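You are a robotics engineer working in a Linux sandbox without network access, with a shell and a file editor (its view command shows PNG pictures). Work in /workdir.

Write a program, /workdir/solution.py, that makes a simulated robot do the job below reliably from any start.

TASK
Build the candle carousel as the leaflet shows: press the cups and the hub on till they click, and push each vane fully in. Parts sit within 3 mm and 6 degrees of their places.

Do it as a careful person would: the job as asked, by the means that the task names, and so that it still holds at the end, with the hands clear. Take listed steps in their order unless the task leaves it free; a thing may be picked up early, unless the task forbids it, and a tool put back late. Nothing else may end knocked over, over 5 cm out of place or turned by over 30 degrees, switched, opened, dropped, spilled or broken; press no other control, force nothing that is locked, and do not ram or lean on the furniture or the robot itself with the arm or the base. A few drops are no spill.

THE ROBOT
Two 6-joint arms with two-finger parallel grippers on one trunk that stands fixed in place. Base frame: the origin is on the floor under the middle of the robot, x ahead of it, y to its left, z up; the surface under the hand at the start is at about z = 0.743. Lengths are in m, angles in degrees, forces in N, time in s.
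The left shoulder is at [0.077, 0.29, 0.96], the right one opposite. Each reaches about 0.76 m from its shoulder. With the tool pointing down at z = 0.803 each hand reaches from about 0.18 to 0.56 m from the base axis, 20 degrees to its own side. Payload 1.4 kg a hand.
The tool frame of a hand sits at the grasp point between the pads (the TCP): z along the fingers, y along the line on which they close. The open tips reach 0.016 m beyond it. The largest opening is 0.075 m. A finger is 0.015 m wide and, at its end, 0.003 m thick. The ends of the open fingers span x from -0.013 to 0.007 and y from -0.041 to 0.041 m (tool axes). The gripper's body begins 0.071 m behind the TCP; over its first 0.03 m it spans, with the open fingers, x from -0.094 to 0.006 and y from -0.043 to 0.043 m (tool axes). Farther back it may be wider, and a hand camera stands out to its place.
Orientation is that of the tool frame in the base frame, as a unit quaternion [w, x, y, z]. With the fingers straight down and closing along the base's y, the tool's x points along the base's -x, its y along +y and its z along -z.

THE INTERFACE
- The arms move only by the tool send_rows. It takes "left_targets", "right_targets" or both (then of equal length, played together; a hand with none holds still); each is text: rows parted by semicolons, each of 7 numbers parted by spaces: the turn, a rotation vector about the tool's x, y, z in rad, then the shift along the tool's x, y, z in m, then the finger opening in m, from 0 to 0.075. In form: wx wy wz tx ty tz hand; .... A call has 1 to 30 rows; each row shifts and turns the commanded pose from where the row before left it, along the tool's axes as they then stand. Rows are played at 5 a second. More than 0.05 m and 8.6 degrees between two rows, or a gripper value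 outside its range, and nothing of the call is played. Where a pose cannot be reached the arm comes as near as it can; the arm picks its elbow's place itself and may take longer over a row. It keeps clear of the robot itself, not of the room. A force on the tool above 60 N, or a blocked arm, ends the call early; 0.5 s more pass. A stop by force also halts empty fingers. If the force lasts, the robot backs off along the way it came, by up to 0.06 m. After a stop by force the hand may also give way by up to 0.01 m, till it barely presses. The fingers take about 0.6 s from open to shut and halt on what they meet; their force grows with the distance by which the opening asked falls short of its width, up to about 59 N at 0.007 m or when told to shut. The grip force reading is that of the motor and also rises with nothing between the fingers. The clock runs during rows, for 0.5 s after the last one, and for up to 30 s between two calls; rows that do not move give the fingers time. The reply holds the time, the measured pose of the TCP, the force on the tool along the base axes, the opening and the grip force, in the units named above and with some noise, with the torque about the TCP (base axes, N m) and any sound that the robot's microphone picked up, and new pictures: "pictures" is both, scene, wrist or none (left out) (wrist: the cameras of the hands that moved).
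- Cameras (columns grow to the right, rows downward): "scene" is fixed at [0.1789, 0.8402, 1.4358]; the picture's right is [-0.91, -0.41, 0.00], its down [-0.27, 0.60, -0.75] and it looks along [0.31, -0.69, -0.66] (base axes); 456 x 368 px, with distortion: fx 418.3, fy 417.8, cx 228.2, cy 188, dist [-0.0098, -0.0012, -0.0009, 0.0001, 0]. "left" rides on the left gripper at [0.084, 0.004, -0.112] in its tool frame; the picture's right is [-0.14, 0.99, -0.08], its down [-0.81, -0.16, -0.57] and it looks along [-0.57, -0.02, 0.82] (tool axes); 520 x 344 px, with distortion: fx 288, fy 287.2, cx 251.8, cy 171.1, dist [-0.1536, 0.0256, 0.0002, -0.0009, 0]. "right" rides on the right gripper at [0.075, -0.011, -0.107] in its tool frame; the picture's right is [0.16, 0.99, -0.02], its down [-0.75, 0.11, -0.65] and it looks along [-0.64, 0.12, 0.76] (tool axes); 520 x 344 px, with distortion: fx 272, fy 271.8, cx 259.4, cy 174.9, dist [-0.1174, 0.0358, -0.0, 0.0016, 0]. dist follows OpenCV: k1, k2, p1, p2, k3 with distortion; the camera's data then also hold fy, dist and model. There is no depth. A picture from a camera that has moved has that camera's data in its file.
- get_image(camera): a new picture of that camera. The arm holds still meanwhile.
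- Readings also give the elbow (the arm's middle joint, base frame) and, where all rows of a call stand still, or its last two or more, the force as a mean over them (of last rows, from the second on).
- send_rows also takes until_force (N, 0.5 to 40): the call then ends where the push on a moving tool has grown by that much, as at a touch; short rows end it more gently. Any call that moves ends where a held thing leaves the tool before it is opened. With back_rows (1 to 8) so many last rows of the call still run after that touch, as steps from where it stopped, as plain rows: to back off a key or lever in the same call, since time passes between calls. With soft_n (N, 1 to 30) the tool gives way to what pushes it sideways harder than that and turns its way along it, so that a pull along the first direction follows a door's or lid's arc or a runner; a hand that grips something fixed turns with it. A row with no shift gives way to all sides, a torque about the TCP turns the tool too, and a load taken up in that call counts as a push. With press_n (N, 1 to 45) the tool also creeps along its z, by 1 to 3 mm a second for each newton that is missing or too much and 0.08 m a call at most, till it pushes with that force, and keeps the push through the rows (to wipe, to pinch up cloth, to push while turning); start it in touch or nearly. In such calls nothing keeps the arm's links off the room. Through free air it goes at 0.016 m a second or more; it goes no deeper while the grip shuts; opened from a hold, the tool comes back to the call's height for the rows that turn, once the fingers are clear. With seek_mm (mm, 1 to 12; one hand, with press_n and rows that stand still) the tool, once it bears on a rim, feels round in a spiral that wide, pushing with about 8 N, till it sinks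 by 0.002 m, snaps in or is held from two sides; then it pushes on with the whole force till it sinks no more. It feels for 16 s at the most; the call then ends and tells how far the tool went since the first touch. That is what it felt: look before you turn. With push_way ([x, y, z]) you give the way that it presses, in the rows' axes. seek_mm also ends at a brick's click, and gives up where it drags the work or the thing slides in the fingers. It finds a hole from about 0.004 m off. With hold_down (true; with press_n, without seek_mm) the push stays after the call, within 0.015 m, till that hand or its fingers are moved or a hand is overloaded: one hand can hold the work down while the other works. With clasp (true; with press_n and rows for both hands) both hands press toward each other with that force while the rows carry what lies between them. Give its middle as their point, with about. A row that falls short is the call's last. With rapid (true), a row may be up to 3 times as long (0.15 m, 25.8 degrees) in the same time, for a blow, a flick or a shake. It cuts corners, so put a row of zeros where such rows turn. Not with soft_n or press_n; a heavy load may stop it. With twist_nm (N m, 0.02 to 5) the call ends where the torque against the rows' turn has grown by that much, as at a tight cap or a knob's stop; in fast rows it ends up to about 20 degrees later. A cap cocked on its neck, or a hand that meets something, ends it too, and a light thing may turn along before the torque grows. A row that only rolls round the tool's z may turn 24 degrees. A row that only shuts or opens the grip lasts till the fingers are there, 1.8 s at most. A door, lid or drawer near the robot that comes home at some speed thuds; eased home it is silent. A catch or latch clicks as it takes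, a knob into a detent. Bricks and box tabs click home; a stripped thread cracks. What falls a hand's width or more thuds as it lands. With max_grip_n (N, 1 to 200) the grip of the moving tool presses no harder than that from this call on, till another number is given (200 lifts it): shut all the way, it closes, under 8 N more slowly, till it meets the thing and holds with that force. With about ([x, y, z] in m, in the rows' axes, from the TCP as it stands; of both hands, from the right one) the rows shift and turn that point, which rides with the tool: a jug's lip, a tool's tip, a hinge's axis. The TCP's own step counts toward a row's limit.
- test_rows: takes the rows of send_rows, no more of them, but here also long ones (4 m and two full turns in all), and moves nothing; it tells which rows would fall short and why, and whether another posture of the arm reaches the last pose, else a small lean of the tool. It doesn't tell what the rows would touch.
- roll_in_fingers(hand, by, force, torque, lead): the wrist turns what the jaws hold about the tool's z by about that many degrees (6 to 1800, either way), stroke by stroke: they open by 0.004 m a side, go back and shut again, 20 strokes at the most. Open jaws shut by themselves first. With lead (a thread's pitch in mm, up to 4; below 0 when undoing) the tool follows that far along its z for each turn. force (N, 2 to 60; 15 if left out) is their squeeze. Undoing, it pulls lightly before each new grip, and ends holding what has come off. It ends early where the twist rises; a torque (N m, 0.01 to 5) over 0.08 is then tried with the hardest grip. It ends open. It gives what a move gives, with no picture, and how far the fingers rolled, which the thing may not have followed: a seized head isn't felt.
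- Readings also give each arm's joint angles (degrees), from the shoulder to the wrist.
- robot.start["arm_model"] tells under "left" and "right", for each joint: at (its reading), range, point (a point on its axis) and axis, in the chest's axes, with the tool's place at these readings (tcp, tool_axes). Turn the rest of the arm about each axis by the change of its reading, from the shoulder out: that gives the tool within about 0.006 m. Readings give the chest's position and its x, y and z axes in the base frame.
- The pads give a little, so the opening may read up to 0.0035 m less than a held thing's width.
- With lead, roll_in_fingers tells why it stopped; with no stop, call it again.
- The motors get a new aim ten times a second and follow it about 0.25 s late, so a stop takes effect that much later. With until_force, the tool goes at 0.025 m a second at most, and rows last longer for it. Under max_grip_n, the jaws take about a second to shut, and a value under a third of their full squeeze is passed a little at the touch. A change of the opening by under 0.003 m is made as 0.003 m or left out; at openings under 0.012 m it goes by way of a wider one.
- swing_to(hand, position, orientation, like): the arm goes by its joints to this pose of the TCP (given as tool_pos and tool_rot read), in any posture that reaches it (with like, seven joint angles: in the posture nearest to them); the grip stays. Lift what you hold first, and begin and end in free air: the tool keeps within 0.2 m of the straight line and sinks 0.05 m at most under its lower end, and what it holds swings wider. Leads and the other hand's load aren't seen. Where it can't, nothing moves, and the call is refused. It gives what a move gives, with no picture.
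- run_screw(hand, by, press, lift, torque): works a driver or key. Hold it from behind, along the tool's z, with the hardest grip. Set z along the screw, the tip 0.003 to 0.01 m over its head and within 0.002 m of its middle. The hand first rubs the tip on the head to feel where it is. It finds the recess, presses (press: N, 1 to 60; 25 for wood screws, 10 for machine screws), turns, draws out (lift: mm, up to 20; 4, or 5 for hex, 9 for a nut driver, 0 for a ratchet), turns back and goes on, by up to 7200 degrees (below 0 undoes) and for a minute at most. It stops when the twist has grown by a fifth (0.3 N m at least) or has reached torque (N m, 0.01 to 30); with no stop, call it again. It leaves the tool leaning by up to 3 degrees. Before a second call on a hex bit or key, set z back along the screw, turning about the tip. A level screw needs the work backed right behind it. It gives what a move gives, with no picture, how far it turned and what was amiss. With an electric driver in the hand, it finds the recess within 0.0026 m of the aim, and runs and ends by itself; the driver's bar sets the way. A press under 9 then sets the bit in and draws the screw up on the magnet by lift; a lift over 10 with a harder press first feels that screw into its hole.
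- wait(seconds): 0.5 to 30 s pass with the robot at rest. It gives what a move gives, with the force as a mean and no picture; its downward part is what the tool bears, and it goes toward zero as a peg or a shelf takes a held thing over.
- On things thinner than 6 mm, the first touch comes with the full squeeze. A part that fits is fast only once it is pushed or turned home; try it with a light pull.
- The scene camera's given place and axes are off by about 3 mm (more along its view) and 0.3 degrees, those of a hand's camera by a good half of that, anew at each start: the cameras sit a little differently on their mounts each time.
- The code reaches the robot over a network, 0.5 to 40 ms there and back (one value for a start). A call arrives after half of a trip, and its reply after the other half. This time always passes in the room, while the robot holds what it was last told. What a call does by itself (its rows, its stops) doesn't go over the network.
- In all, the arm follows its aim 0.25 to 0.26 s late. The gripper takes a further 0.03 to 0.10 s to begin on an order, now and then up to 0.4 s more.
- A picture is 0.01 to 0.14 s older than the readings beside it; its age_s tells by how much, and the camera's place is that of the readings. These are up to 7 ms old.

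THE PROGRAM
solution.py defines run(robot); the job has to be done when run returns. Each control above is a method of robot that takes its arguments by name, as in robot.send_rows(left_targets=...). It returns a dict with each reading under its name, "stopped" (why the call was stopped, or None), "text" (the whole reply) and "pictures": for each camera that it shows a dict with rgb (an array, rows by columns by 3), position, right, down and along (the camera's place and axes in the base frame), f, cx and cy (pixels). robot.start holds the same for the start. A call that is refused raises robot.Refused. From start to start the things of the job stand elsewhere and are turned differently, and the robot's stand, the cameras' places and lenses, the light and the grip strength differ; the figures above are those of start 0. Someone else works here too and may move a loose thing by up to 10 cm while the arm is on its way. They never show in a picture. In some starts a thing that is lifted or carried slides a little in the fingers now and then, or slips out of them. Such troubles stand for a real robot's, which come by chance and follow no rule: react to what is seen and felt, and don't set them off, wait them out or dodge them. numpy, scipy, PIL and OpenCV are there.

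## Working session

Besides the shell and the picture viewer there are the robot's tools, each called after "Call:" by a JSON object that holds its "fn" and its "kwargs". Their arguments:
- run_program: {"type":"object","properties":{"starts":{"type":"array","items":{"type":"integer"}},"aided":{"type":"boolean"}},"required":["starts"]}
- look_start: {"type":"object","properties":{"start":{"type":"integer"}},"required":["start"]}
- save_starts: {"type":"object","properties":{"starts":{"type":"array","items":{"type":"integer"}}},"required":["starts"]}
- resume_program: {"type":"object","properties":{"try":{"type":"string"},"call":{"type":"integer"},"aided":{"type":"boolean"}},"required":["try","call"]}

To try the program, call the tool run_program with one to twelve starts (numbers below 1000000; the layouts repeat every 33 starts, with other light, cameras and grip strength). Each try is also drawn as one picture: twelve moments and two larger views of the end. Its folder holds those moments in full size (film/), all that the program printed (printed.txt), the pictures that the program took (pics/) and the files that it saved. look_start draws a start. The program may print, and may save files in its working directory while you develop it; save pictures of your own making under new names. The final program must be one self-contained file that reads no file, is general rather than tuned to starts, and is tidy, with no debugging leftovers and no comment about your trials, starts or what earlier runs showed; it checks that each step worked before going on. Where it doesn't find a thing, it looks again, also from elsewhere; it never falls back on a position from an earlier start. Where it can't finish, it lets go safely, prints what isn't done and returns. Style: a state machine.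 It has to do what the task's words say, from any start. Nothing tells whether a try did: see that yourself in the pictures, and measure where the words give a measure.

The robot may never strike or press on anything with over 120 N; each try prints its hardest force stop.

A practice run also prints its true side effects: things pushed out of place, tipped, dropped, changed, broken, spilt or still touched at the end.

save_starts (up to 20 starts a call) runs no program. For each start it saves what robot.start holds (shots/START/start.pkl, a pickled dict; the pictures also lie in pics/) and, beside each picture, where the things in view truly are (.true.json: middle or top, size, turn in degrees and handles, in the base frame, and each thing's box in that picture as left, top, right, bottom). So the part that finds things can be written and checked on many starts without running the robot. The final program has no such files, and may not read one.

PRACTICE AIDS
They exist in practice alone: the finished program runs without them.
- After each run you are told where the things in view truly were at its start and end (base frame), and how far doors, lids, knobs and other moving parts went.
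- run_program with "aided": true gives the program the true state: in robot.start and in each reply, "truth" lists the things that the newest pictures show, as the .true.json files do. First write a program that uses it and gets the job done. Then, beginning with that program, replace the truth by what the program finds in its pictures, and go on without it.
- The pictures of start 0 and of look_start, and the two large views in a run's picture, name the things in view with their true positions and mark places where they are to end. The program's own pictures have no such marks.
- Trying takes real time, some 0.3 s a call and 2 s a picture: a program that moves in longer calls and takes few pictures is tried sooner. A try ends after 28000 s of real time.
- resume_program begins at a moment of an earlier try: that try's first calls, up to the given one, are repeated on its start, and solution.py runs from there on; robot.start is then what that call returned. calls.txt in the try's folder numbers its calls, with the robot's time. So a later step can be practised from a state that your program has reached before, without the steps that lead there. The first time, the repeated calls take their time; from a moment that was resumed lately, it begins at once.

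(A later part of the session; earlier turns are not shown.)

```bash
cd /workdir && cat src/d_arm.py && cat dev/hook.py
```

```text
# ---------------------------------------------------------------------------
# Driving the arms. Poses are true ones; only an arm's aim and read_tool are in the motors' terms.
# ---------------------------------------------------------------------------

STIFFNESS = np.array([80, 80, 80, 10, 10, 10])
FRICTION_LAG = np.array([0.15, 0.31, 0.16, 0.16, 0.19, 0.16]) * DEG
GIVE = 0.22 * MM
WIDE_OPEN = 0.075
PINCH = np.array([3, 0, 14]) * MM
HAND_PIECES = [Piece(corners / MM) for corners in (FINGER_TIP, FINGER_ROOT, PALM)]
FINGER_SKIN = np.r_[FINGER_TIP, HAND_PIECES[0].skin(5 * MM), HAND_PIECES[1].skin(9 * MM)]
LINK_BALLS = [(6, np.mgrid[-86:0:12, -36:37:12, -79:-78].reshape(3, -1).T * MM, 14),
              (6, np.linspace((-44, 0, -105), (-44, 0, -190), 6) * MM, 32), (6, [(-0.08, 0, -0.1)], 20),
              (3, np.linspace((74, 0, 45), (74, 0, 80), 3) * MM, 40), (3, np.linspace((0, 0, 0), (50, 0, 50), 3) * MM, 40),
              (2, np.linspace((0, 0, 45), (245, 0, 60), 9) * MM, 40)]


def hand_hides(tool, width, points, eye):
    points, eye = carry(inverse(tool), points), carry(inverse(tool), eye)
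    hidden = HAND_PIECES[2].hides(points, eye)
    for piece, way in itertools.product(HAND_PIECES[:2], (1, -1)):
        hidden |= piece.hides(points * (1, way, 1) - EY * width / 2, eye * (1, way, 1) - EY * width / 2)
    return hidden


def line(start, goal, step):
    count = int(max(length(goal[:3, 3] - start[:3, 3]), 0.15 * length(rotvec_of(goal @ inverse(start)))) / step) + 1
    return np.array([between(start, goal, k / count) for k in range(count + 1)])


class Setback(Exception):
    """A step did not work; the scene has to be looked at anew."""


class Arm:
    def __init__(self, robot, side, arms):
        self.robot, self.side, self.arms = robot, side, arms
        self.calibration = Calibration(side)
        self.angles, self.play, self.trim = None, np.zeros(6), np.zeros(6)
        self._note(robot.start)
        self.aim, self.opening = None, WIDE_OPEN
        self.held, self.hold = None, None
        self.sounds = ""
        picture = robot.start["pictures"][side]
        self.lens = carry(inverse(self.read_tool), picture["position"])

    @property
    def other(self):
        return next(arm for arm in self.arms if arm is not self)

    @property
    def tool(self):
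        return self.calibration.correction(self.angles, self.play) @ self.read_tool

    @property
    def posture(self):
        return self.calibration.posture(self.tool)[0]

    def bearing(self, place):
        return heading(place - shoulder(self.side))

    def reaches(self, poses, margin=2 * DEG):
        return self.calibration.posture(np.asarray(poses))[1] > margin

    def balls(self, width):
        """Balls that cover the arm: the link, centre and radius of each."""
        camera = self.lens + (0.006, 0, -0.012)
        groups = [(6, (FINGER_SKIN + EY * width / 2) * (1, way, 1), 0.5) for way in (1, -1)]
        groups += [(6, [camera], 20), (6, np.linspace((-0.015, 0, -0.125), camera, 10), 12)] + LINK_BALLS
        return [np.concatenate(column) for column in zip(*[
            (np.full(len(centres), link), centres, np.full(len(centres), radius * MM)) for link, centres, radius in groups])]

    def balls_at(self, posture):
        links, centres, radii = self.balls(self.width)
        frames = self.calibration.frames(posture)[links]
        return np.einsum("nij,nj->ni", frames[:, :3, :3], centres) + frames[:, :3, 3], radii

    def hides(self, points, eye):
        if length(carry(self.tool, self.lens) - eye) < 0.02:
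            return np.zeros(len(points), bool)
        return hand_hides(self.tool, self.width, points, eye)

    def _note(self, reply):
        w, x, y, z = reply[self.side + "_tool_rot"]
        self.read_tool = pose(reply[self.side + "_tool_pos"], Rotation.from_quat([x, y, z, w]).as_rotvec())
        before, self.angles = self.angles, posture_for(self.side, self.read_tool)[0]
        if before is not None:
            self.play = np.clip(self.play + (self.angles - before) / (0.135 * DEG), -1, 1)
        self.width = reply[self.side + "_gripper_width"]
        self.force = np.array(reply.get(self.side + "_mean force", reply[self.side + "_contact_force"]))

    def _call(self, name, **arguments):
        try:
            reply = getattr(self.robot, name)(**arguments)
        except self.robot.Refused as refusal:
            self.aim = None
            raise Setback(f"{name} was refused: {refusal}") from refusal
        for arm in self.arms:
            arm._note(reply)
            if arm.held:
                arm.held.pose = arm.tool @ arm.hold
        self.sounds += " ".join(str(value) for key, value in reply.items() if key == "heard")
        return reply

    def relax(self):
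        """Aim at the place where the tool is. This also makes the aim known again after a stop."""
        aim = self.read_tool
        x, y, z, w = Rotation.from_matrix(aim[:3, :3]).as_quat()
        self._call("swing_to", hand=self.side, position=aim[:3, 3].tolist(), orientation=[w, x, y, z])
        self.aim = aim

    def drive(self, postures, **options):
        """Play motor postures, one a row."""
        if self.aim is None:
            self.relax()
        rows = []
        for goal in tool_at(self.side, postures):
            start, step = self.aim, inverse(self.aim) @ goal
            count = int(max(length(step[:3, 3]) / 0.048, length(rotvec_of(step)) / (8.3 * DEG))) + 1
            for k in range(count):
                step = inverse(self.aim) @ between(start, goal, (k + 1) / count)
                row = np.r_[rotvec_of(step), step[:3, 3], self.opening].round(4)
                self.aim = self.aim @ pose(row[3:6], row[:3])
                rows.append(" ".join(f"{value:.4f}" for value in row))
        for first in range(0, len(rows), 30):
            reply = self._call("send_rows", **{self.side + "_targets": "; ".join(rows[first:first + 30])}, **options)
            trouble = reply["stopped"] or next((key for key in reply if "out of reach" in key), None)
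            if trouble:
                self.aim = self.other.aim = None
                raise Setback(trouble)

    def stay(self, rows, **options):
        if self.aim is None:
            self.relax()
        self.drive([posture_for(self.side, self.aim)[0]] * rows, **options)

    def follow(self, postures):
        """Pass through true postures, leading each joint by what its friction takes."""
        ways = np.clip(np.diff(postures, axis=0, prepend=[self.posture]) / (0.18 * DEG), -1, 1)
        motors = [self.calibration.motor_angles(posture, way) for posture, way in zip(postures, ways)]
        self.drive(motors + FRICTION_LAG * ways + self.trim)

    def glide(self, goal, step=12 * MM):
        """Move the tool on a straight line."""
        self.follow(self.calibration.posture(line(self.tool, goal, step)[1:])[0])

    def settle(self, goal, within=1.0 * MM, tries=5):
        """Bring the tool to the goal more closely than friction lets one move do."""
        for _ in range(tries):
            self.glide(goal)
            if length(self.tool[:3, 3] - goal[:3, 3]) < within:
                return
            self.trim = np.clip(self.trim + 0.3 * (self.calibration.posture(goal)[0] - self.posture), -DEG, DEG)

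    def bend(self, posture):
        """How far beyond their places the joints must aim for the fingertips to push down with one newton."""
        frames = link_frames(self.side, posture)
        levers = (frames[..., 6:, :, :] @ pose(PINCH))[..., :3, 3] - frames[..., :6, :3, 3]
        return -np.cross(joint_axes(frames), levers)[..., 2] / STIFFNESS

    def lasting_push(self, posture):
        """The force with which the arm can go on pushing down without counting as blocked."""
        ahead = inverse(tool_at(self.side, posture)) @ tool_at(self.side, posture + 35 * self.bend(posture))
        angle = Rotation.from_matrix(ahead[..., :3, :3]).magnitude()
        return 35 / np.maximum(length(ahead[..., :3, 3]) / 0.195, angle / (37 * DEG))

    def push(self, at, forces, rocking=0.0):
        """Push down with one force a row, while a torque of the given size circles to work the part in."""
        posture = self.calibration.posture(at)[0]
        torques = ring(0.8 * np.arange(len(forces)), rocking) @ joint_axes(link_frames(self.side, posture)).T
        self.drive(self.calibration.motor_angles(posture, self.play) + np.outer(forces, self.bend(posture)) + torques / STIFFNESS)

    def ease(self):
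        """Take the load off the tool without moving it."""
        for _ in range(2):
            self.drive([self.angles] * 2)

    def fingers(self, opening):
        self.opening = float(np.clip(opening, 0, WIDE_OPEN))
        self.stay(4)

    def shut(self, squeeze):
        self.opening = 0.0
        self.stay(8, max_grip_n=squeeze)

    def spread(self):
        """Empty fingers open wide with the next move, out of the camera's way."""
        self.opening = self.opening if self.held else WIDE_OPEN

    def look(self):
        self.stay(1)
        return View(self.robot.get_image(camera=self.side)["pictures"][self.side], self)


import pickle, time, sys, traceback
np.set_printoptions(precision=1, suppress=True, linewidth=200)
OUT = open('dev.txt', 'w'); VF = open('views.pkl', 'wb'); NOW = dict(t=0, calls=0, views=0)
def say(*a): _print(*a, file=OUT, flush=True)
_print = print
def print(*a): _print(*a); say('##', *a)
def snapshot(B): return [(p.kind, p.pose, p.scale, p.seat and (B.parts.index(p.seat.base), p.seat.base.seats.index(p.seat))) for p in B.parts]
def vanes(T):
    T = T.get('things') if isinstance(T, dict) else T
    if not T: return
    at = lambda t: np.array(t['centre']) * 1000
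    c = [at(t) for t in T if 'hub' in t['name']] or [at(t) for t in T if 'spindle' in t['name']]; V = [at(t) - c[0] for t in T if c and 'vane' in t['name'] and at(t)[2] > 900 and length((at(t) - c[0])[:2]) < 85]
    if len(V) >= 4:
        for _ in range(3):
            V = np.array(V); h = np.arctan2(V[:, 1], V[:, 0]); r = length(V[:, :2]); e = wrap(h - h[0], 60 * DEG)
            V = V - [*np.linalg.lstsq(np.c_[-np.sin(h), np.cos(h), r], e * r, rcond=None)[0][:2], 0]
        V = list(V)
    if V: say('      true vanes t%.0f' % NOW['t'], 'hub' * any('hub' in t['name'] for t in T), *['%.0f:%.1f' % (heading(v) / DEG, length(v[:2]) - 65.6 * NOW['B'].bench.scale) for v in sorted(V, key=heading)])
def look(self):
    self.stay(1); r = self.robot.get_image(camera=self.side); v = View(r['pictures'][self.side], self); v.truth = r.get('truth'); vanes(v.truth); v.number = NOW['views']; NOW['views'] += 1; NOW['calls'] += 1
    d = {k: x for k, x in v.__dict__.items() if k not in ('colour', 'free', 'calibration', 'rgb')}; d['side'] = self.side; d['parts'] = snapshot(NOW['B'].bench)
    d['other'] = (self.other.tool, self.other.width); pickle.dump(d, VF); VF.flush(); return v
Arm.look = look
_call = Arm._call
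def call(self, name, **a):
    r = _call(self, name, **a); NOW['t'] = r['time_s']; NOW['calls'] += 1
    odd = {k: v for k, v in r.items() if k not in self.robot.start and 'mean' not in k and 'allow' not in k and k not in ('truth', 'stops so far')}
    if odd: say('   !!', r['time_s'], odd)
    return r
Arm._call = call
_fit = fit
def fit(doubts, views, *a, **k):
    who = sys._getframe(1).f_code.co_name; before = [p.pose for p in doubts]; s = _fit(doubts, views, *a, **k)
    if who in ('confirm', 'measure', 'sight', 'check_hold', 'audit', 'follow_creep') or (who == 'likeness' and s[0] < 0.36 and sys._getframe(3).f_code.co_name in ('confirm', 'look')) or (who == 'find_standing' and NOW['views'] > 28):
        say('      fit', who, [v.number for v in views], *['%s %.2f %s %s' % (p.kind, x, (p.pose - b)[:3, 3] * 1000, rotvec_of(p.pose @ inverse(b)) / DEG) for p, b, x in zip(doubts, before, s)])
    return s
_push = Arm.push
def push(self, at, forces, rocking=0.0):
    _push(self, at, forces, rocking); say('      push %.0f %.1f left %.1f' % (max(forces), rocking, NOW['B'].way_left() * 1000), self.force)
Arm.push = push
_follow_turn = follow_turn
def follow_turn(part, views, others):
    b = part.pose; _follow_turn(part, views, others)
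    if part.seats: say('      turn', part.kind, '%.1f' % (rotvec_of(part.pose @ inverse(b))[2] / DEG))
def wrap_state(name):
    f = getattr(Builder, name)
    def g(self):
        NOW['B'] = self; B = self.bench
        if name == 'choose':
            pickle.dump(dict(parts=snapshot(B), cals={a.side: a.calibration.values for a in B.arms}, site=self.planner.site, **{k: getattr(B, k) for k in ('clutter', 'table', 'scale', 'borders', 'rails')}), open('state_%d.pkl' % NOW['calls'], 'wb'))
        n = f(self); x = ''
        if name == 'choose' and n in (self.approach, self.prod):
            j = self.job; T = j.part.pose @ j.grip.tool; G = j.goal.pose if j.manner == 'carry' else T if j.manner == 'prod' else j.goal[1] if j.manner == 'rake' else j.goal
            x = 'JOB %s %s %s %s -> %s%s pitch %.0f cost %.1f' % (j.manner, j.arm.side, j.part.kind, j.part.place * 1000, G[:3, 3] * 1000, ' turn %.0f' % (rotvec_of(G @ inverse(j.part.pose))[2] / DEG) if j.manner == 'slide' else '', np.arccos(np.clip(-T[2, 2], -1, 1)) / DEG, j.grip.cost)
        elif name == 'grasp': x = 'width %.1f of %.1f' % (self.arm.width * 1000, self.job.grip.width * 1000)
        elif name == 'approach': x = 'miss %s' % ((inverse(self.part.pose @ self.job.grip.tool) @ self.arm.tool)[:3, 3] * 1000)
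        elif name == 'audit': x = str(np.array([p.seat.way_left(p) for p in B.all('vane') if p.seat]) * 1000) + str(np.array([heading(p.seat.outward) for p in B.all('vane') if p.seat]) / DEG)
        elif name in ('search', 'survey'): x = 'parts %d' % len(B.parts)
        elif name == 'carry': D = self.arm.hold @ self.job.grip.tool; x = 'hold %s %s' % ((carry(D, PINCH) - PINCH) * 1000, rotvec_of(D) / DEG)
        elif name in ('sight', 'align', 'insert', 'press', 'insert_vane'): x = rel(self)
        say(('' if name == 'choose' else '  ') + name, 't%.0f c%d' % (NOW['t'], NOW['calls']), x); return n
    g.__name__ = name; setattr(Builder, name, g)
def rel(b):
    S = b.seat.pose @ b.spin; D = inverse(S) @ b.part.pose; R = np.eye(3) if b.part.kind == 'vane' else S[:3, :3]
    return 'rel %s %s' % (R @ D[:3, 3] * 1000, R @ rotvec_of(D) / DEG)
_measure = Builder.measure
def measure(self, *a): s = _measure(self, *a); say('    seen', rel(self)); return s
Builder.measure = measure
for name in 'survey search choose approach grasp slide lift carry set_down sight align insert press insert_vane back_out release review inspect recover finish audit rake prod regrip'.split():
    if hasattr(Builder, name): wrap_state(name)
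def resume(robot, path):
    S = pickle.load(open('/workdir/runs/' + path, 'rb')); robot.start['pictures'] = {s: robot.get_image(camera=s)['pictures'][s] for s in SIDES}; b = NOW['B'] = Builder(robot); B = b.bench
    for A in B.arms: A.calibration.adopt(S['cals'][A.side]); A.opening = min(A.width, WIDE_OPEN)
    B.parts = [Part(*p[:3]) for p in S['parts']]; b.planner.site = S['site']; b.tours = 1; B.foot = B.all('foot')[0]; B.unseen_height = 0.0
    for p, q in zip(B.parts, S['parts']):
        if q[3]: p.seat = B.parts[q[3][0]].seats[q[3][1]]; p.seat.part = p
    for k in ('clutter', 'table', 'scale', 'borders', 'rails'): setattr(B, k, S[k])
    survey = b.survey
    def first(): b.survey = survey; return b.choose
    b.survey = first; return b
```

```bash
cd /workdir && cat src/a_kin.py src/b_view.py
```

```text
"""Build the candle carousel in the leaflet's order: cups, candles, spindle, firs, hub, vanes."""
import copy
import heapq
import itertools
from collections import namedtuple

import cv2
import numpy as np
from scipy import ndimage, signal, sparse
from scipy.sparse.csgraph import connected_components
from scipy.spatial import ConvexHull, cKDTree
from scipy.spatial.transform import Rotation

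# ---------------------------------------------------------------------------
# Poses are 4 x 4 matrices; lengths are in metres, angles in radians.
# ---------------------------------------------------------------------------

MM = 1e-3
DEG = np.pi / 180
EX, EY, EZ = np.eye(3)


def pose(place=(0, 0, 0), rotvec=(0, 0, 0)):
    place, rotvec = np.asarray(place, float), np.array(rotvec, float)
    T = np.zeros((place + rotvec).shape[:-1] + (4, 4))
    T[..., :3, :3], T[..., :3, 3], T[..., 3, 3] = Rotation.from_rotvec(rotvec).as_matrix(), place, 1
    return T


def turn(axis, angle):
    return pose(rotvec=np.multiply.outer(angle, axis))


def combinations(*values):
    return np.array(list(itertools.product(*values))).T


def inverse(T):
    return np.linalg.inv(T)


def carry(T, points):
    return np.asarray(points, float) @ T[:3, :3].T + T[:3, 3]


def rotvec_of(T):
    return Rotation.from_matrix(T[:3, :3]).as_rotvec()


def nudged(T, shift=(0, 0, 0), rotvec=(0, 0, 0)):
    """T shifted, and turned about its own origin, both in the axes of its parent frame."""
    out = pose(T[:3, 3] + shift, rotvec)
    out[:3, :3] = out[:3, :3] @ T[:3, :3]
    return out


def between(A, B, share):
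    return nudged(A, share * (B[:3, 3] - A[:3, 3]), share * rotvec_of(B @ inverse(A)))


def length(v):
    return np.linalg.norm(v, axis=-1)


def unit(v):
    return v / np.maximum(length(v), 1e-12)[..., None]


def heading(v):
    return np.arctan2(v[1], v[0])


def wrap(angle, period=2 * np.pi):
    return (angle + period / 2) % period - period / 2


def tilt_of(T):
    return np.arccos(np.clip(T[2, 2], -1, 1))


def ring(angles, radius=1.0, height=0.0):
    angles = np.asarray(angles, float)
    return np.stack([radius * np.cos(angles), radius * np.sin(angles), height + 0 * angles], -1)


def hand_pose(place, yaw, pitch, roll=0.0):
    """The tool at place, its fingers swung by pitch from straight down toward the heading yaw."""
    return pose(place) @ turn(EZ, yaw) @ turn(EY, np.pi - pitch) @ turn(EZ, roll)


# ---------------------------------------------------------------------------
# Kinematics. Both arms are alike; a posture is six angles, counted from the
# one with the upper arm upright and all the rest pointing ahead.
# ---------------------------------------------------------------------------

SIDES = {"left": 1.0, "right": -1.0}
JOINT_AXES = (2, 1, 1, 1, 2, 0)
LINKS = np.array([(0.02, 0, 0), (0, 0, 0.264), (0.245, 0, 0.06), (0.074, 0, 0), (0.0353, 0, 0), (0.131, 0, -0.044)])
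JOINT_LOW = np.array([-100, -60, -88, -88, -88, -118]) * DEG
JOINT_HIGH = np.array([100, 118, 80, 88, 88, 118]) * DEG
FLANGE = turn(EY, np.pi / 2)
LINK_MASSES = (0.0, 1.47, 0.98, 0.47, 0.4, 0.7)
MASS_CENTRES = np.array([(0, 0, 0), (0, 0, 0.132), (0.122, 0, 0.03), (0.052, 0, 0.05), (0.035, 0, 0), (0.04, 0, -0.004)])


def shoulder(side):
    return np.array([0.06, 0.3 * SIDES[side], 0.96])


def link_frames(side, angles):
    """The frames of the six links and of the tool, for one posture or a stack of them."""
    angles = np.asarray(angles, float)
    frames = np.zeros(angles.shape[:-1] + (7, 4, 4))
    T, offset = np.eye(4), shoulder(side)
    for j, axis in enumerate(JOINT_AXES):
        u, v = (axis + 1) % 3, (axis + 2) % 3
        step = np.zeros(angles.shape[:-1] + (4, 4))
        step[..., axis, axis] = step[..., 3, 3] = 1
        step[..., u, u] = step[..., v, v] = np.cos(angles[..., j])
        step[..., v, u] = np.sin(angles[..., j])
        step[..., u, v] = -step[..., v, u]
        step[..., :3, 3] = offset
        T = frames[..., j, :, :] = T @ step
        offset = LINKS[j]
    frames[..., 6, :, :] = T @ pose(offset) @ FLANGE
    return frames


def tool_at(side, angles):
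    return link_frames(side, angles)[..., 6, :, :]


def joint_axes(frames):
    return np.einsum("...jab,jb->...ja", frames[..., :6, :3, :3], np.eye(3)[list(JOINT_AXES)])


def joint_margin(angles):
    return np.minimum(angles - JOINT_LOW, JOINT_HIGH - angles).min(-1)


def posture_for(side, T):
    """The posture that puts the tool at T, and how far (an angle) it is from the arm's limits."""
    x, y, z = (T[..., :3, :] @ (-0.044, 0, -0.1663, 1) - shoulder(side)).T
    base = np.arctan2(y, x)
    M = (turn(EZ, -base) @ T @ FLANGE.T).T
    slope = np.arctan2(-M[0, 2], M[0, 0])
    out = np.hypot(x, y) - LINKS[0, 0] - LINKS[3, 0] * np.cos(slope)
    up = z + LINKS[3, 0] * np.sin(slope)
    upper, fore, span = length(LINKS[1]), length(LINKS[2]), np.hypot(out, up)
    bend = np.arccos(np.clip((span ** 2 - upper ** 2 - fore ** 2) / (2 * upper * fore), -1, 1))
    lift = np.arctan2(out, up) - np.arctan2(fore * np.sin(bend), upper + fore * np.cos(bend))
    elbow = bend - np.arctan2(LINKS[2, 0], LINKS[2, 2])
    angles = np.array([base, lift, elbow, slope - lift - elbow,
                       np.arcsin(np.clip(M[0, 1], -1, 1)), np.arctan2(-M[2, 1], M[1, 1])]).T
    return angles, np.minimum(joint_margin(angles), (upper + fore - span - 2 * MM) * 0.5 * DEG / MM)


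def gravity_torques(side, angles):
    frames = link_frames(side, angles)
    centres = np.einsum("jab,jb->ja", frames[:6, :3, :3], MASS_CENTRES) + frames[:6, :3, 3]
    levers = centres[None] - frames[:6, None, :3, 3]
    moments = np.einsum("jk,jka->ja", np.triu(np.tile(LINK_MASSES, (6, 1))), levers)
    return (np.cross(moments, -9.81 * EZ) * joint_axes(frames)).sum(1)


class Calibration:
    """How an arm's true pose differs from the one that its motors tell.

    The rows of values: joint offsets; sag for each N m of gravity; play that gravity takes up; play
    that the last motion takes up; shift and tilt of the arm's base; shift and tilt of its camera.
    """

    UNITS = np.array([[DEG] * 6] * 4 + [[MM] * 3 + [DEG] * 3] * 2)
    USUAL = UNITS * [(0, 0.45, 0.25, 0, 0, 0), (0, 0.035, 0.05, 0.3, 0.4, 0.4), (0, 0, 0, 0.25, 0.09, 0.05),
                     (0.125, 0.02, 0.01, 0.01, 0.035, 0.025), (1.3, 0, -3.1, 0, -1.1, 0), (0, 0, 0, 0, 0, 0)]
    SPREAD = UNITS * [(0.4, 0.6, 0.7, 4, 3, 4), (0.001, 0.02, 0.025, 0.1, 0.2, 0.1), (0.001, 0.001, 0.001, 0.1, 0.06, 0.08),
                      (0.04, 0.02, 0.015, 0.02, 0.025, 0.025), (1.5, 1.5, 2, 0.12, 0.25, 0.35), (2, 2, 2, 0.2, 0.2, 0.2)]
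    HOME = np.array([0, 3, 14, 73, 0, 0]) * DEG

    def __init__(self, side):
        self.side = side
        self.adopt(self.USUAL)

    def adopt(self, values):
        """The readings are about right with the arm at home, whatever the joints' offsets are."""
        self.values = values
        drift = tool_at(self.side, [self.HOME, self.HOME + values[0]])[:, :3, 3]
        centre = shoulder(self.side)
        self.base = pose(centre + drift[0] - drift[1] + values[4, :3], values[4, 3:]) @ pose(-centre)

    def _causes(self, angles, play):
        torques = gravity_torques(self.side, angles)
        return np.array([np.ones(6), torques, np.tanh(torques / 0.05), -play * np.ones(6)])

    def correction(self, angles, play):
        """The motion that takes the hand from where it is read to where it truly is."""
        bent = angles + (self._causes(angles, play) * self.values[:4]).sum(0)
        read, true = tool_at(self.side, [angles, bent])
        return self.base @ true @ inverse(read)

    def mount(self):
        return pose(self.values[5, :3], self.values[5, 3:])

    def posture(self, T):
        """The true posture for a true pose of the tool, and how far it is from the arm's limits."""
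        true, margin = posture_for(self.side, inverse(self.base) @ T)
        return true, np.minimum(margin, joint_margin(true - self.values[0]))

    def frames(self, postures):
        return self.base @ link_frames(self.side, postures)

    def motor_angles(self, posture, play):
        return posture - (self._causes(posture - self.values[0], play) * self.values[:4]).sum(0)

    def camera_jacobian(self, angles, play, camera):
        """The camera's shift and turn (6 rows) for a change of each of the values (36 columns)."""
        def twists(posture, point):
            frames = link_frames(self.side, posture + self.values[0])
            axes = joint_axes(frames)
            point = frames[6, :3, 3] if point is None else point
            return np.r_[np.cross(axes, point - frames[:6, :3, 3]).T, axes.T]

        joints = twists(angles, carry(inverse(self.base), camera[:3, 3]))
        blocks = [joints * cause for cause in self._causes(angles, play)]
        blocks[0][:3] -= twists(self.HOME, None)[:3]
        base = np.eye(6)
        base[:3, 3:] = np.cross(np.eye(3), camera[:3, 3] - shoulder(self.side)).T
        return np.hstack(blocks + [base, np.kron(np.eye(2), camera[:3, :3])])


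# ---------------------------------------------------------------------------
# Pictures, and the calibration of the arms from them.
# ---------------------------------------------------------------------------

FINGER_TIP = np.array([(7, 0, 16), (7, 2.5, 16), (-2, 0, 16), (-2, 2.5, 16), (6, 0.5, -8), (6, 6.5, -8), (-21, 0.5, -8), (-21, 6.5, -8)]) * MM
FINGER_ROOT = np.array([(6, 0.5, -8), (6, 6.5, -8), (-21, 0.5, -8), (-50, 2, -45), (-94, 3, -66), (3, 2, -70),
                        (3, 26.5, -70), (3, 24.5, -56), (-94, 26, -70)]) * MM
PALM = np.array(list(itertools.product((-94, 6), (-44, 44), (-67, -140)))) * MM


class View:
    """A picture from a hand's camera, with the true poses of camera and tool."""

    def __init__(self, picture, arm):
        self.rgb = np.ascontiguousarray(picture["rgb"], np.uint8)
        self.focal = np.array([picture["f"], picture.get("fy", picture["f"])], float)
        self.centre = np.array([picture["cx"], picture["cy"]], float)
        self.dist = np.array(picture.get("dist", np.zeros(5)), float)
        axes = Rotation.from_matrix(np.transpose([picture["right"], picture["down"], picture["along"]]))
        self.read_camera = pose(picture["position"], axes.as_rotvec())
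        self.read_tool, self.angles, self.play = arm.read_tool, arm.angles, arm.play
        self.width, self.calibration = arm.width, arm.calibration
        self.colour = np.sqrt(cv2.GaussianBlur(self.rgb.astype(np.float32) ** 2, (0, 0), 0.7))
        self.locate()
        self.free = self._beside_hand()

    def locate(self):
        correction = self.calibration.correction(self.angles, self.play)
        self.tool = correction @ self.read_tool
        self.camera = correction @ self.read_camera @ self.calibration.mount()

    @property
    def eye(self):
        return self.camera[:3, 3]

    def _beside_hand(self):
        """For each pixel, how many pixels away the hand itself or the picture's border is."""
        mask = np.zeros(self.rgb.shape[:2], np.uint8)
        mask[1:-1, 1:-1] = 1
        solids = [(piece + EY * self.width / 2) * (1, way, 1) for piece in (FINGER_TIP, FINGER_ROOT) for way in (1, -1)]
        for corners in solids + [PALM]:
            points = (corners[:, None] + corners[None]).reshape(-1, 3) / 2
            cv2.fillConvexPoly(mask, cv2.convexHull(np.round(self.project(carry(self.tool, points))).astype(np.int32)), 0)
        return cv2.distanceTransform(mask, cv2.DIST_L2, 3)

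    def project(self, points):
        local = (np.asarray(points) - self.eye) @ self.camera[:3, :3]
        flat = local[..., :2] / np.maximum(local[..., 2:], MM)
        r2 = np.minimum((flat * flat).sum(-1, keepdims=True), 3.0)
        k1, k2, p1, p2, _ = self.dist
        near = np.clip(flat, -2, 2)
        skew = 2 * near[..., :1] * near[..., 1:] * (p1, p2) + (r2 + 2 * near * near) * (p2, p1)
        return (flat * (1 + k1 * r2 + k2 * r2 * r2) + skew) * self.focal + self.centre

    def flatten(self, pixels):
        """Pixels as points of an ideal picture, one unit ahead of the camera."""
        K = np.array([[self.focal[0], 0, self.centre[0]], [0, self.focal[1], self.centre[1]], [0, 0, 1]])
        pixels = np.array(pixels, float).reshape(-1, 1, 2)
        flat = cv2.undistortPointsIter(pixels, K, self.dist, None, None, (3, 30, 1e-6)).reshape(-1, 2)
        return np.c_[flat, np.ones(len(flat))]

    def rays(self, pixels):
        return unit(self.flatten(pixels) @ self.camera[:3, :3].T)

    def on_level(self, pixels, height):
        rays = self.rays(pixels)
        return self.eye + rays * (height - self.eye[2]) / rays[:, 2:]


def sample(image, pixels):
    """The image's values at any array of pixel places; zero outside it."""
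    flat = np.clip(pixels, -9, 9999).reshape(-1, 2).astype(np.float32)
    count = len(flat)
    grid = np.zeros((count // 256 + 1, 256, 2), np.float32)
    grid.reshape(-1, 2)[:count] = flat
    values = cv2.remap(image, grid, None, cv2.INTER_LINEAR)
    return values.reshape((-1,) + image.shape[2:])[:count].reshape(pixels.shape[:-1] + image.shape[2:])


def feature_tracks(views):
    """Sightings of marks that several views show: view, mark, ideal picture point and weight of each."""
    sift = cv2.SIFT_create(nfeatures=800, contrastThreshold=0.015, enable_precise_upscale=True)
    flats, codes, weights = [], [], []
    for view in views:
        keys, code = sift.detectAndCompute(cv2.cvtColor(view.rgb, cv2.COLOR_RGB2GRAY), (view.free > 10).astype(np.uint8))
        if len(keys) < 2:
            keys, code = [cv2.KeyPoint(0, 0, 1)] * 2, np.ones((2, 128), np.float32)
        flats.append(view.flatten([key.pt for key in keys]))
        codes.append(np.sqrt(code / code.sum(1, keepdims=True)))
        weights.append(np.array([view.focal[0] / (0.3 + 0.05 * key.size) for key in keys]))
    first = np.cumsum([0] + [len(flat) for flat in flats])
    links = [np.zeros((0, 2), int)]
    for i, j in itertools.combinations(range(len(views)), 2):
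        likeness = codes[i] @ codes[j].T
        best = likeness.argmax(1)
        gaps = np.sqrt(np.maximum(2 - 2 * np.partition(likeness, -2, 1)[:, -2:], 0))
        a = np.flatnonzero((likeness.argmax(0)[best] == np.arange(len(best))) & (gaps[:, 1] < 0.8 * gaps[:, 0]))
        along_i = unit(flats[i][a] @ views[i].camera[:3, :3].T)
        along_j = unit(flats[j][best[a]] @ views[j].camera[:3, :3].T)
        seen = unit(views[i].eye - views[j].eye + along_i[:, None] * np.geomspace(0.12, 3, 60)[:, None])
        a = a[(seen * along_j[:, None]).sum(2).max(1) > np.cos(11 * DEG)]
        if len(a) < 10:
            continue
        agree = cv2.findEssentialMat(flats[i][a, :2].copy(), flats[j][best[a], :2].copy(), np.eye(3), cv2.RANSAC, 0.99, 0.004)[1]
        if agree is not None and agree.sum() >= 9:
            a = a[agree.ravel() > 0]
            links.append(np.c_[first[i] + a, first[j] + best[a]])
    links = np.concatenate(links)
    mark = connected_components(sparse.coo_matrix((np.ones(len(links)), links.T), shape=(first[-1],) * 2), directed=False)[1]
    owner = np.repeat(np.arange(len(views)), np.diff(first))
    _, pair, repeats = np.unique(mark * len(views) + owner, return_inverse=True, return_counts=True)
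    keep = repeats[pair] == 1
    keep &= np.bincount(mark, keep)[mark] >= 3
    return owner[keep], np.unique(mark[keep], return_inverse=True)[1], np.concatenate(flats)[keep], np.concatenate(weights)[keep]


def calibrate(views, calibrations):
    """Bundle adjustment of both arms' calibrations. Gives the well-seen marks and the typical misfit."""
    owner, mark, flat, weight = feature_tracks(views)
    if len(mark) < 100:
        return np.zeros((0, 3)), np.inf
    gather = sparse.csr_matrix((np.ones(len(mark)), (mark, np.arange(len(mark)))))

    def per_mark(values):
        return (gather @ values.reshape(len(mark), -1)).reshape((-1,) + values.shape[1:])

    spread = np.tile(Calibration.SPREAD.ravel(), len(calibrations))
    trust = np.ones(len(mark))
    for step in range(24):
        cameras = np.array([view.camera for view in views])[owner]
        axes, eyes = cameras[:, :3, :3], cameras[:, :3, 3]
        if step in (0, 3, 6, 10):
            rays = unit(np.einsum("nij,nj->ni", axes, flat))
            across = (np.eye(3) * 1.0001 - rays[:, :, None] * rays[:, None]) * (0.03 + trust)[:, None, None]
            marks = np.linalg.solve(per_mark(across), per_mark(across @ (eyes + 0.5 * rays)[..., None]))[..., 0]
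        sight = marks[mark] - eyes
        local = np.einsum("nji,nj->ni", axes, sight)
        depth = np.maximum(local[:, 2:], 0.03)
        miss = (local[:, :2] / depth - flat[:, :2]) * weight[:, None]
        error = length(miss)
        tolerance = max(1.5, 1.5 * np.median(error), 30 * 0.7 ** step)
        trust = (local[:, 2] > 0.03) * ((error < 4 * tolerance) | (step < 12)) / (1 + (error / tolerance) ** 2)
        lens = np.concatenate([np.eye(2) / depth[..., None], -(local[:, :2] / depth ** 2)[..., None]], 2)
        by_mark = lens @ axes.transpose(0, 2, 1) * (weight * np.sqrt(trust))[:, None, None]
        twists = np.zeros((len(views), 6, len(spread)))
        for i, view in enumerate(views):
            k = 36 * calibrations.index(view.calibration)
            twists[i, :, k:k + 36] = view.calibration.camera_jacobian(view.angles, view.play, view.camera)
        by_value = np.concatenate([-by_mark, np.cross(by_mark, sight[:, None])], 2) @ (twists * spread)[owner]
        miss = (miss * np.sqrt(trust)[:, None])[..., None]
        back = by_mark.transpose(0, 2, 1)
        looseness = np.linalg.inv(per_mark(back @ by_mark) + 30 * np.eye(3))
        coupling, pull = per_mark(back @ by_value), per_mark(back @ miss)
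        solved = (looseness @ coupling).reshape(-1, len(spread))
        rows = by_value.reshape(-1, len(spread))
        unusual = np.concatenate([(c.values - c.USUAL).ravel() for c in calibrations]) / spread
        change = -np.linalg.solve(rows.T @ rows - coupling.reshape(solved.shape).T @ solved + 4 * np.eye(len(spread)),
                                  rows.T @ miss.ravel() - solved.T @ pull.ravel() + 4 * unusual)
        marks -= (looseness @ (pull + (coupling @ change)[..., None]))[..., 0]
        for calibration, values in zip(calibrations, (change * spread).reshape(-1, 6, 6)):
            calibration.adopt(calibration.values + values)
        for view in views:
            view.locate()
    sure = (per_mark((trust > 0.3) * 1.0) >= 3) & (np.trace(looseness, axis1=1, axis2=2) < (8 * MM) ** 2)
    return marks[sure], np.median(error)
```

```bash
cd /workdir && cat src/c_parts.py
```

```text
# ---------------------------------------------------------------------------
# The kit's parts, each made of convex pieces, and how they are fitted to pictures.
# ---------------------------------------------------------------------------

def redness(colour):
    return (colour[..., 0] - colour[..., 1]) / (colour[..., 0] + colour[..., 1] + 10)


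def greenness(colour):
    return -redness(colour)


def yellowness(colour):
    return (colour[..., 1] - colour[..., 2]) / (colour[..., 1] + colour[..., 2] + 10)


def lightness(colour):
    return 0.5 * np.log(colour.sum(-1) + 30)


def darkness(colour):
    return -lightness(colour)


class Piece:
    """A convex body or a flat face. Its cue is a measure of colour that is higher on it than beside it."""

    def __init__(self, corners, cue=None, weight=1.0, facing=None):
        self.corners, self.cue, self.weight, self.facing = np.array(corners, float) * MM, cue, weight, facing
        self.planes = np.unique(ConvexHull(self.corners).equations.round(6), axis=0) if facing is None else None

    def hides(self, points, eye):
        start = points @ self.planes[:, :3].T + self.planes[:, 3] + 0.3 * MM
        rate = (eye - points) @ self.planes[:, :3].T + 1e-12
        cross = -start / rate
        return np.where(rate < 0, cross, 0).max(1) < np.where(rate > 0, cross, 1).min(1)

    def skin(self, step=2.5 * MM):
        low, high = self.corners.min(0), self.corners.max(0)
        axes = [np.linspace(a, b, int((b - a) / step) + 2) for a, b in zip(low, high)]
        grid = np.stack(np.meshgrid(*axes), -1).reshape(-1, 3)
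        outside = grid @ self.planes[:, :3].T + self.planes[:, 3]
        gap, face = outside.max(1), outside.argmax(1)
        return (grid - gap[:, None] * self.planes[face, :3])[abs(gap) < step / 2]


def turned(*profile, at=(0, 0, 0)):
    """The corners of a round body, from its (radius, height) pairs in mm."""
    count = 4 * int(2.5 * np.sqrt(max(radius for radius, _ in profile)))
    return np.concatenate([ring(np.arange(count) * 2 * np.pi / count, radius, height) for radius, height in profile]) + at


def slab(outline, *heights):
    return [(x, y, z) for z in heights for x, y, *_ in outline]


STUDS = ring(np.arange(4) * 90 * DEG, 90, 18)
PEGS = ring(np.arange(3) * 120 * DEG, 43, 8)
SLOT_SLANT = 35 * DEG
SLOTS = [turn(EZ, a) @ pose((36, 0, 14), EX * SLOT_SLANT) for a in np.arange(6) * 60 * DEG]
HEXAGON = ring((np.arange(6) + 0.5) * 60 * DEG, 41.57)
BLADE = [(x, y * way) for x, y in [(22, 8), (86, 22), (96, 19), (100, 11)] for way in (1, -1)]
TAB = [(x, y * way) for x, y in [(0, 6.5), (2, 8), (22, 8)] for way in (1, -1)]

SHAPES = {
    "foot": [Piece(turned((112, 0), (112, 14), (108.3, 18)), darkness, 0.6), Piece(turned((10.8, 18), (10.8, 23.6)), yellowness),
             Piece(turned((2.7, 23.6), (2.7, 73), (1.7, 74)))]
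            + [Piece(turned((2.7, 0), (2.7, 6), (2.1, 7), at=stud), yellowness, 2.0) for stud in STUDS],
    "cup": [Piece(turned((11, 0), (11, 12)), yellowness, 0.7), Piece(turned((18, 12), (18, 13)), yellowness),
            Piece(turned((11.5, 13), (11.5, 28)), None, 0.7), Piece(turned((9.7, 28)), darkness, 0.7, EZ),
            Piece(turned((3.3, 0)), darkness, 3.0, -EZ)],
    "candle": [Piece(turned((8.2, 0), (9, 1), (9, 60), (4.3, 68.2)), redness)],
    "spindle": [Piece(turned((62, 0), (62, 8)), None, 0.5), Piece(turned((62, 8)), facing=EZ), Piece(turned((9, 8), (9, 188), (7.5, 190))),
                Piece(turned((3.9, 190), (3.9, 203), (2.8, 204.2)))]
               + [Piece(turned((2.5, 0), (2.5, 7), (1.8, 8), at=peg), yellowness, 2.0) for peg in PEGS],
    "fir": [Piece(turned((9, 0), (9, 12.1)), None, 0.5), Piece(turned((14.5, 12.1), (14.5, 21.2), (8.8, 30.5)), greenness),
            Piece(turned((12.1, 30.5), (5.8, 43.6)), greenness), Piece(turned((8.5, 43.6), (0.9, 61.7)), greenness)],
    "hub": [Piece(slab(HEXAGON, 0, 28), None, 0.5), Piece(slab(HEXAGON, 28), facing=EZ),
            Piece(turned((11, 28), (11, 44), (8.9, 49.3), (3, 52.4)), redness)]
           + [Piece(carry(slot, slab([(0, -7.8), (0, 7.8)], -2.3, 2.3)), darkness, 2.0, slot[:3, 0]) for slot in SLOTS],
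    "vane": [Piece(slab(outline, -2, 2), None, 0.5) for outline in (BLADE, TAB)]
            + [Piece(slab(outline, z), lightness, 1.0, EZ * np.sign(z)) for outline in (BLADE, TAB) for z in (-2, 2)],
}
SKINS = {kind: np.concatenate([p.skin() for p in pieces if p.planes is not None]) for kind, pieces in SHAPES.items()}

RESTING_TILTS = {"cup": (0, 60, 112, 180), "candle": (0, 90), "spindle": (0,), "fir": (0, 105), "hub": (0, 90), "vane": (0,)}


def resting_pose(kind, tilt, scale):
    """The pose of a part that lies tilted so, with its middle over the origin."""
    skin = carry(turn(EY, tilt), SKINS[kind]) * scale
    return pose([*-skin.mean(0)[:2], -skin[:, 2].min()], EY * tilt)


Fitting = namedtuple("Fitting", "count base places outward depth clicks")
FITTINGS = {
    "cup": Fitting(4, "foot", pose(STUDS), EZ, 7, True),
    "candle": Fitting(4, "cup", [pose(14 * EZ)], EZ, 14, False),
    "spindle": Fitting(1, "foot", [pose(24 * EZ)], EZ, 50, False),
    "fir": Fitting(3, "spindle", pose(PEGS), EZ, 8, False),
    "hub": Fitting(1, "spindle", [pose(190 * EZ)], EZ, 14, True),
    "vane": Fitting(6, "hub", SLOTS @ pose(-20.4 * EX), EX, 20.4, False),
}


class Seat:
    """The place for a part on another one, or (with no base) on the table."""

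    def __init__(self, kind, base, local):
        self.kind, self.base, self.local, self.part = kind, base, local, None

    @property
    def pose(self):
        return self.base.pose @ nudged(self.local, self.local[:3, 3] * (self.base.scale * MM - 1)) if self.base else self.local

    @property
    def outward(self):
        return self.pose[:3, :3] @ FITTINGS[self.kind].outward if self.base else EZ

    @property
    def depth(self):
        return FITTINGS[self.kind].depth * self.base.scale * MM if self.base else 0.0

    @property
    def mouth(self):
        return self.pose[:3, 3] + self.outward * self.depth

    def way_left(self, part):
        return (part.place - self.pose[:3, 3]) @ self.outward

    @property
    def entrance(self):
        """Points that have to be seen to bring a part in."""
        across = np.cross(self.outward, EX + EZ / 3)
        return self.mouth + ring(range(6), 7 * MM, 4 * MM) @ [unit(across), unit(np.cross(self.outward, across)), self.outward]


class Part:
    def __init__(self, kind, at, scale):
        self.kind, self._pose, self.scale = kind, at, scale
        self.seat, self.missed, self.shifts = None, 0, 0
        self.seats = [Seat(name, self, local) for name, fitting in FITTINGS.items() if fitting.base == kind for local in fitting.places]

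    @property
    def pose(self):
        return self._pose

    @pose.setter
    def pose(self, at):
        for rider in self.riders():
            rider.pose = at @ inverse(self._pose) @ rider.pose
        self._pose = at

    def riders(self):
        return [seat.part for seat in self.seats if seat.part]

    def family(self):
        return [self] + [member for rider in self.riders() for member in rider.family()]

    @property
    def place(self):
        return self.pose[:3, 3]

    @property
    def fallen(self):
        return bool(tilt_of(self.pose) > 20 * DEG)

    def point(self, local):
        """Where a point of the part's drawing (in metres) is."""
        return carry(self.pose, np.asarray(local) * self.scale)

    def middle(self):
        return self.point(SKINS[self.kind].mean(0))

    def skin(self):
        return self.point(SKINS[self.kind])

    def hides(self, points, eye):
        points, eye = (carry(inverse(self.pose), p) / self.scale for p in (points, eye))
        hidden, along = np.zeros(len(points), bool), unit(eye - points)
        for piece in SHAPES[self.kind]:
            centre = piece.corners.mean(0)
            near = length(np.cross(centre - points, along)) < length(piece.corners - centre).max()
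            if piece.planes is not None and near.any():
                hidden[near] |= piece.hides(points[near], eye)
        return hidden


def outline_of(part, view, others=(), spacing=3.0):
    """The visible points of the part's outlines: places, pixels, outward normals and piece numbers."""
    found = [(np.zeros((0, 3)), np.zeros((0, 3)), np.zeros(0, int))]
    for number, piece in enumerate(SHAPES[part.kind]):
        corners = part.point(piece.corners)
        local = (corners - view.eye) @ view.camera[:3, :3]
        away = piece.facing is not None and unit(view.eye - corners.mean(0)) @ part.pose[:3, :3] @ piece.facing < 0.15
        corners, local = corners[local[:, 2] > 0.02], local[local[:, 2] > 0.02]
        if away or not piece.weight or len(corners) < 3:
            continue
        flat = local[:, :2] / local[:, 2:] * view.focal
        loop = cv2.convexHull(flat.astype(np.float32), returnPoints=False).ravel()
        loop = np.r_[loop, loop[0]]
        run = np.r_[0, np.cumsum(np.minimum(length(np.diff(flat[loop], axis=0)), 400))]
        count = int(np.clip(run[-1] / spacing, 10, 150))
        marks = np.interp((np.arange(count) + 0.5) / count * run[-1], run, np.arange(len(loop)))
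        edge = np.minimum(marks.astype(int), len(loop) - 2)
        along = corners[loop[edge + 1]] - corners[loop[edge]]
        found.append((corners[loop[edge]] + (marks - edge)[:, None] * along, unit(along), np.full(count, number)))
    points, along, numbers = (np.concatenate(column) for column in zip(*found))
    pixels = view.project(points)
    seen = sample(view.free, pixels) > 4
    if part.kind == "vane":
        seen &= abs(carry(inverse(part.pose), points)[:, 0] / part.scale - BLADE[0][0] * MM) > 0.01 * MM
    for other in {part, *others}:
        seen[seen] = ~other.hides(points[seen], view.eye)
    normals = unit(view.project(points + along * 0.1 * MM) - pixels)[:, ::-1] * (1, -1)
    return points[seen], pixels[seen], normals[seen], numbers[seen]


def edge_profiles(part, view, pixels, normals, numbers, reach):
    """How much like the part's edge the picture is at each half pixel along each normal, from 0 to 1."""
    steps = np.arange(-2 * reach - 4, 2 * reach + 5) / 2
    line = pixels[:, None] + normals[:, None] * steps[:, None]
    aside = (normals[:, ::-1] * (0.6, -0.6))[:, None]
    one, two = sample(view.colour, line + aside), sample(view.colour, line - aside)
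    colour = (one + two) / 2
    gain = colour / (colour.mean(1, keepdims=True) + 1)
    light = colour * gain / 2
    slope = length(light[:, 5:-3] - light[:, 3:-5]) - 0.5 * length((one - two) * gain)[:, 4:-4]
    slope = np.maximum(slope, 0) * (sample(view.free, line[:, 4:-4]) > 3)
    for number, piece in enumerate(SHAPES[part.kind]):
        if piece.cue:
            cue = piece.cue(colour[numbers == number])
            slope[numbers == number] *= np.clip((cue[:, :-8] - cue[:, 8:]) / 0.08, 0.05, 1)
    return slope / (slope + 8)


def freedoms(shift, tilt=(0, 0, 0), growth=0.0, axes=np.eye(3)):
    """The ways in which a pose is in doubt (mm and degrees along the axes), as columns."""
    doubt = np.diag(np.r_[np.multiply(shift, MM), np.multiply(tilt, DEG), growth])
    doubt[:6] = np.kron(np.eye(2), axes) @ doubt[:6]
    return doubt[:, doubt.any(0)]


def best_shift(profiles, rates, weights, reach):
    """A search for the change of pose that brings most of an outline onto edges."""
    random = np.random.default_rng(0)
    centres, rows = np.zeros((1, rates.shape[1])), np.arange(len(profiles))
    for spread, blur in ((1.3, 3.0), (0.5, 2.0), (0.2, 1.5), (0.08, 1.0)):
        soft = np.pad(ndimage.gaussian_filter1d(profiles, blur, axis=1) - profiles.mean(1, keepdims=True), ((0, 0), (1, 1)))
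        tries = np.r_[centres, centres[random.integers(len(centres), size=400)] + spread * random.standard_normal((400, rates.shape[1]))]
        index = np.clip(np.round(2 * (tries @ rates.T + reach)).astype(int) + 1, 0, soft.shape[1] - 1)
        merit = soft[rows, index] @ weights / weights.sum() - 0.002 * (tries ** 2).sum(1)
        centres = tries[np.argsort(-merit)[:8]]
    return centres[0]


def fit(doubts, views, others=(), slack=0.7 * MM):
    """Move the parts, each within its freedoms, till their outlines lie on the pictures' edges.

    Each camera may be off by slack. For each part, gives the share of its outline that found an edge.
    """
    if not views:
        return [0.0] * len(doubts)
    parts, starts = list(doubts), np.cumsum([0] + [ways.shape[1] for ways in doubts.values()])
    state = np.zeros(starts[-1] + 6 * len(views))
    origins = [(part.pose, part.scale, part.middle()) for part in parts]
    cameras, views = [view.camera for view in views], [copy.copy(view) for view in views]
    for stage in range(3):
        rates, lines, weights, owners = [], [], [], []
        for (i, part), (j, view) in itertools.product(enumerate(parts), enumerate(views)):
            points, pixels, normals, numbers = outline_of(part, view, [*parts, *others])
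            pull = ((view.project(points[:, None] + np.eye(3) * 1e-5) - pixels[:, None]) * normals[:, None]).sum(2) / 1e-5
            rate = np.zeros((len(points), len(state)))
            twist = np.c_[pull, np.cross(points - part.middle(), pull), ((points - part.place) * pull).sum(1)]
            rate[:, starts[i]:starts[i + 1]] = twist @ doubts[part]
            rate[:, starts[-1] + 6 * j:starts[-1] + 6 * j + 6] = -slack * np.c_[pull, 3 * np.cross(points - view.eye, pull)]
            rates.append(rate)
            lines.append((part, view, pixels, normals, numbers))
            weights.append(np.array([piece.weight for piece in SHAPES[part.kind]])[numbers])
            owners.append(np.full(len(points), i))
        rates, weights, owners = (np.concatenate(column) for column in (rates, weights, owners))
        if len(rates) < 8:
            return [0.0] * len(parts)
        reach = 4 if stage else int(np.clip(3 * np.percentile(length(rates), 90), 4, 45))
        profiles = np.concatenate([edge_profiles(*line, reach) for line in lines])
        steps, rows, change = np.arange(-2 * reach, 2 * reach + 1) / 2, np.arange(len(rates)), np.zeros(len(state))
        for i in range(len(parts) if stage == 0 else 0):
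            mine = np.flatnonzero(owners == i)
            mine, columns = mine[::len(mine) // 700 + 1], slice(starts[i], starts[i + 1])
            if len(mine) >= 8:
                change[columns] = best_shift(profiles[mine], rates[mine, columns], weights[mine], reach)
        peaks = profiles * (profiles >= ndimage.maximum_filter1d(profiles, 3, axis=1))
        for width in ((2.5, 2.0, 1.5), (2.0, 1.5, 1.2), (1.2, 1.0))[stage]:
            now = rates @ change
            best = (peaks ** 2 * np.exp(-0.5 * ((steps - now[:, None]) / width) ** 2))[:, 1:-1].argmax(1) + 1
            before, here, after = (profiles[rows, best + k] for k in (-1, 0, 1))
            edge = steps[best] + np.clip(0.25 * (after - before) / np.maximum(2 * here - before - after, 1e-6), -0.25, 0.25)
            match = np.clip(2.5 * peaks[rows, best] - 0.3, 0, 1) / (1 + ((edge - now) / width) ** 4)
            firm = rates.T * (2 * weights * match)
            change = np.linalg.solve(firm @ rates + np.eye(len(state)), firm @ edge - state)
        state += change
        for i, (part, (first, scale, middle)) in enumerate(zip(parts, origins)):
            twist = doubts[part] @ state[starts[i]:starts[i + 1]]
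            part.pose, part.scale = pose(middle + twist[:3], twist[3:6]) @ pose(-middle) @ first, scale * (1 + twist[6])
        for view, camera, twist in zip(views, cameras, slack * state[starts[-1]:].reshape(-1, 6)):
            view.camera = nudged(camera, twist[:3], 3 * twist[3:])
    return [(weights * match)[owners == i].sum() / (weights[owners == i].sum() + 5) for i in range(len(parts))]
```

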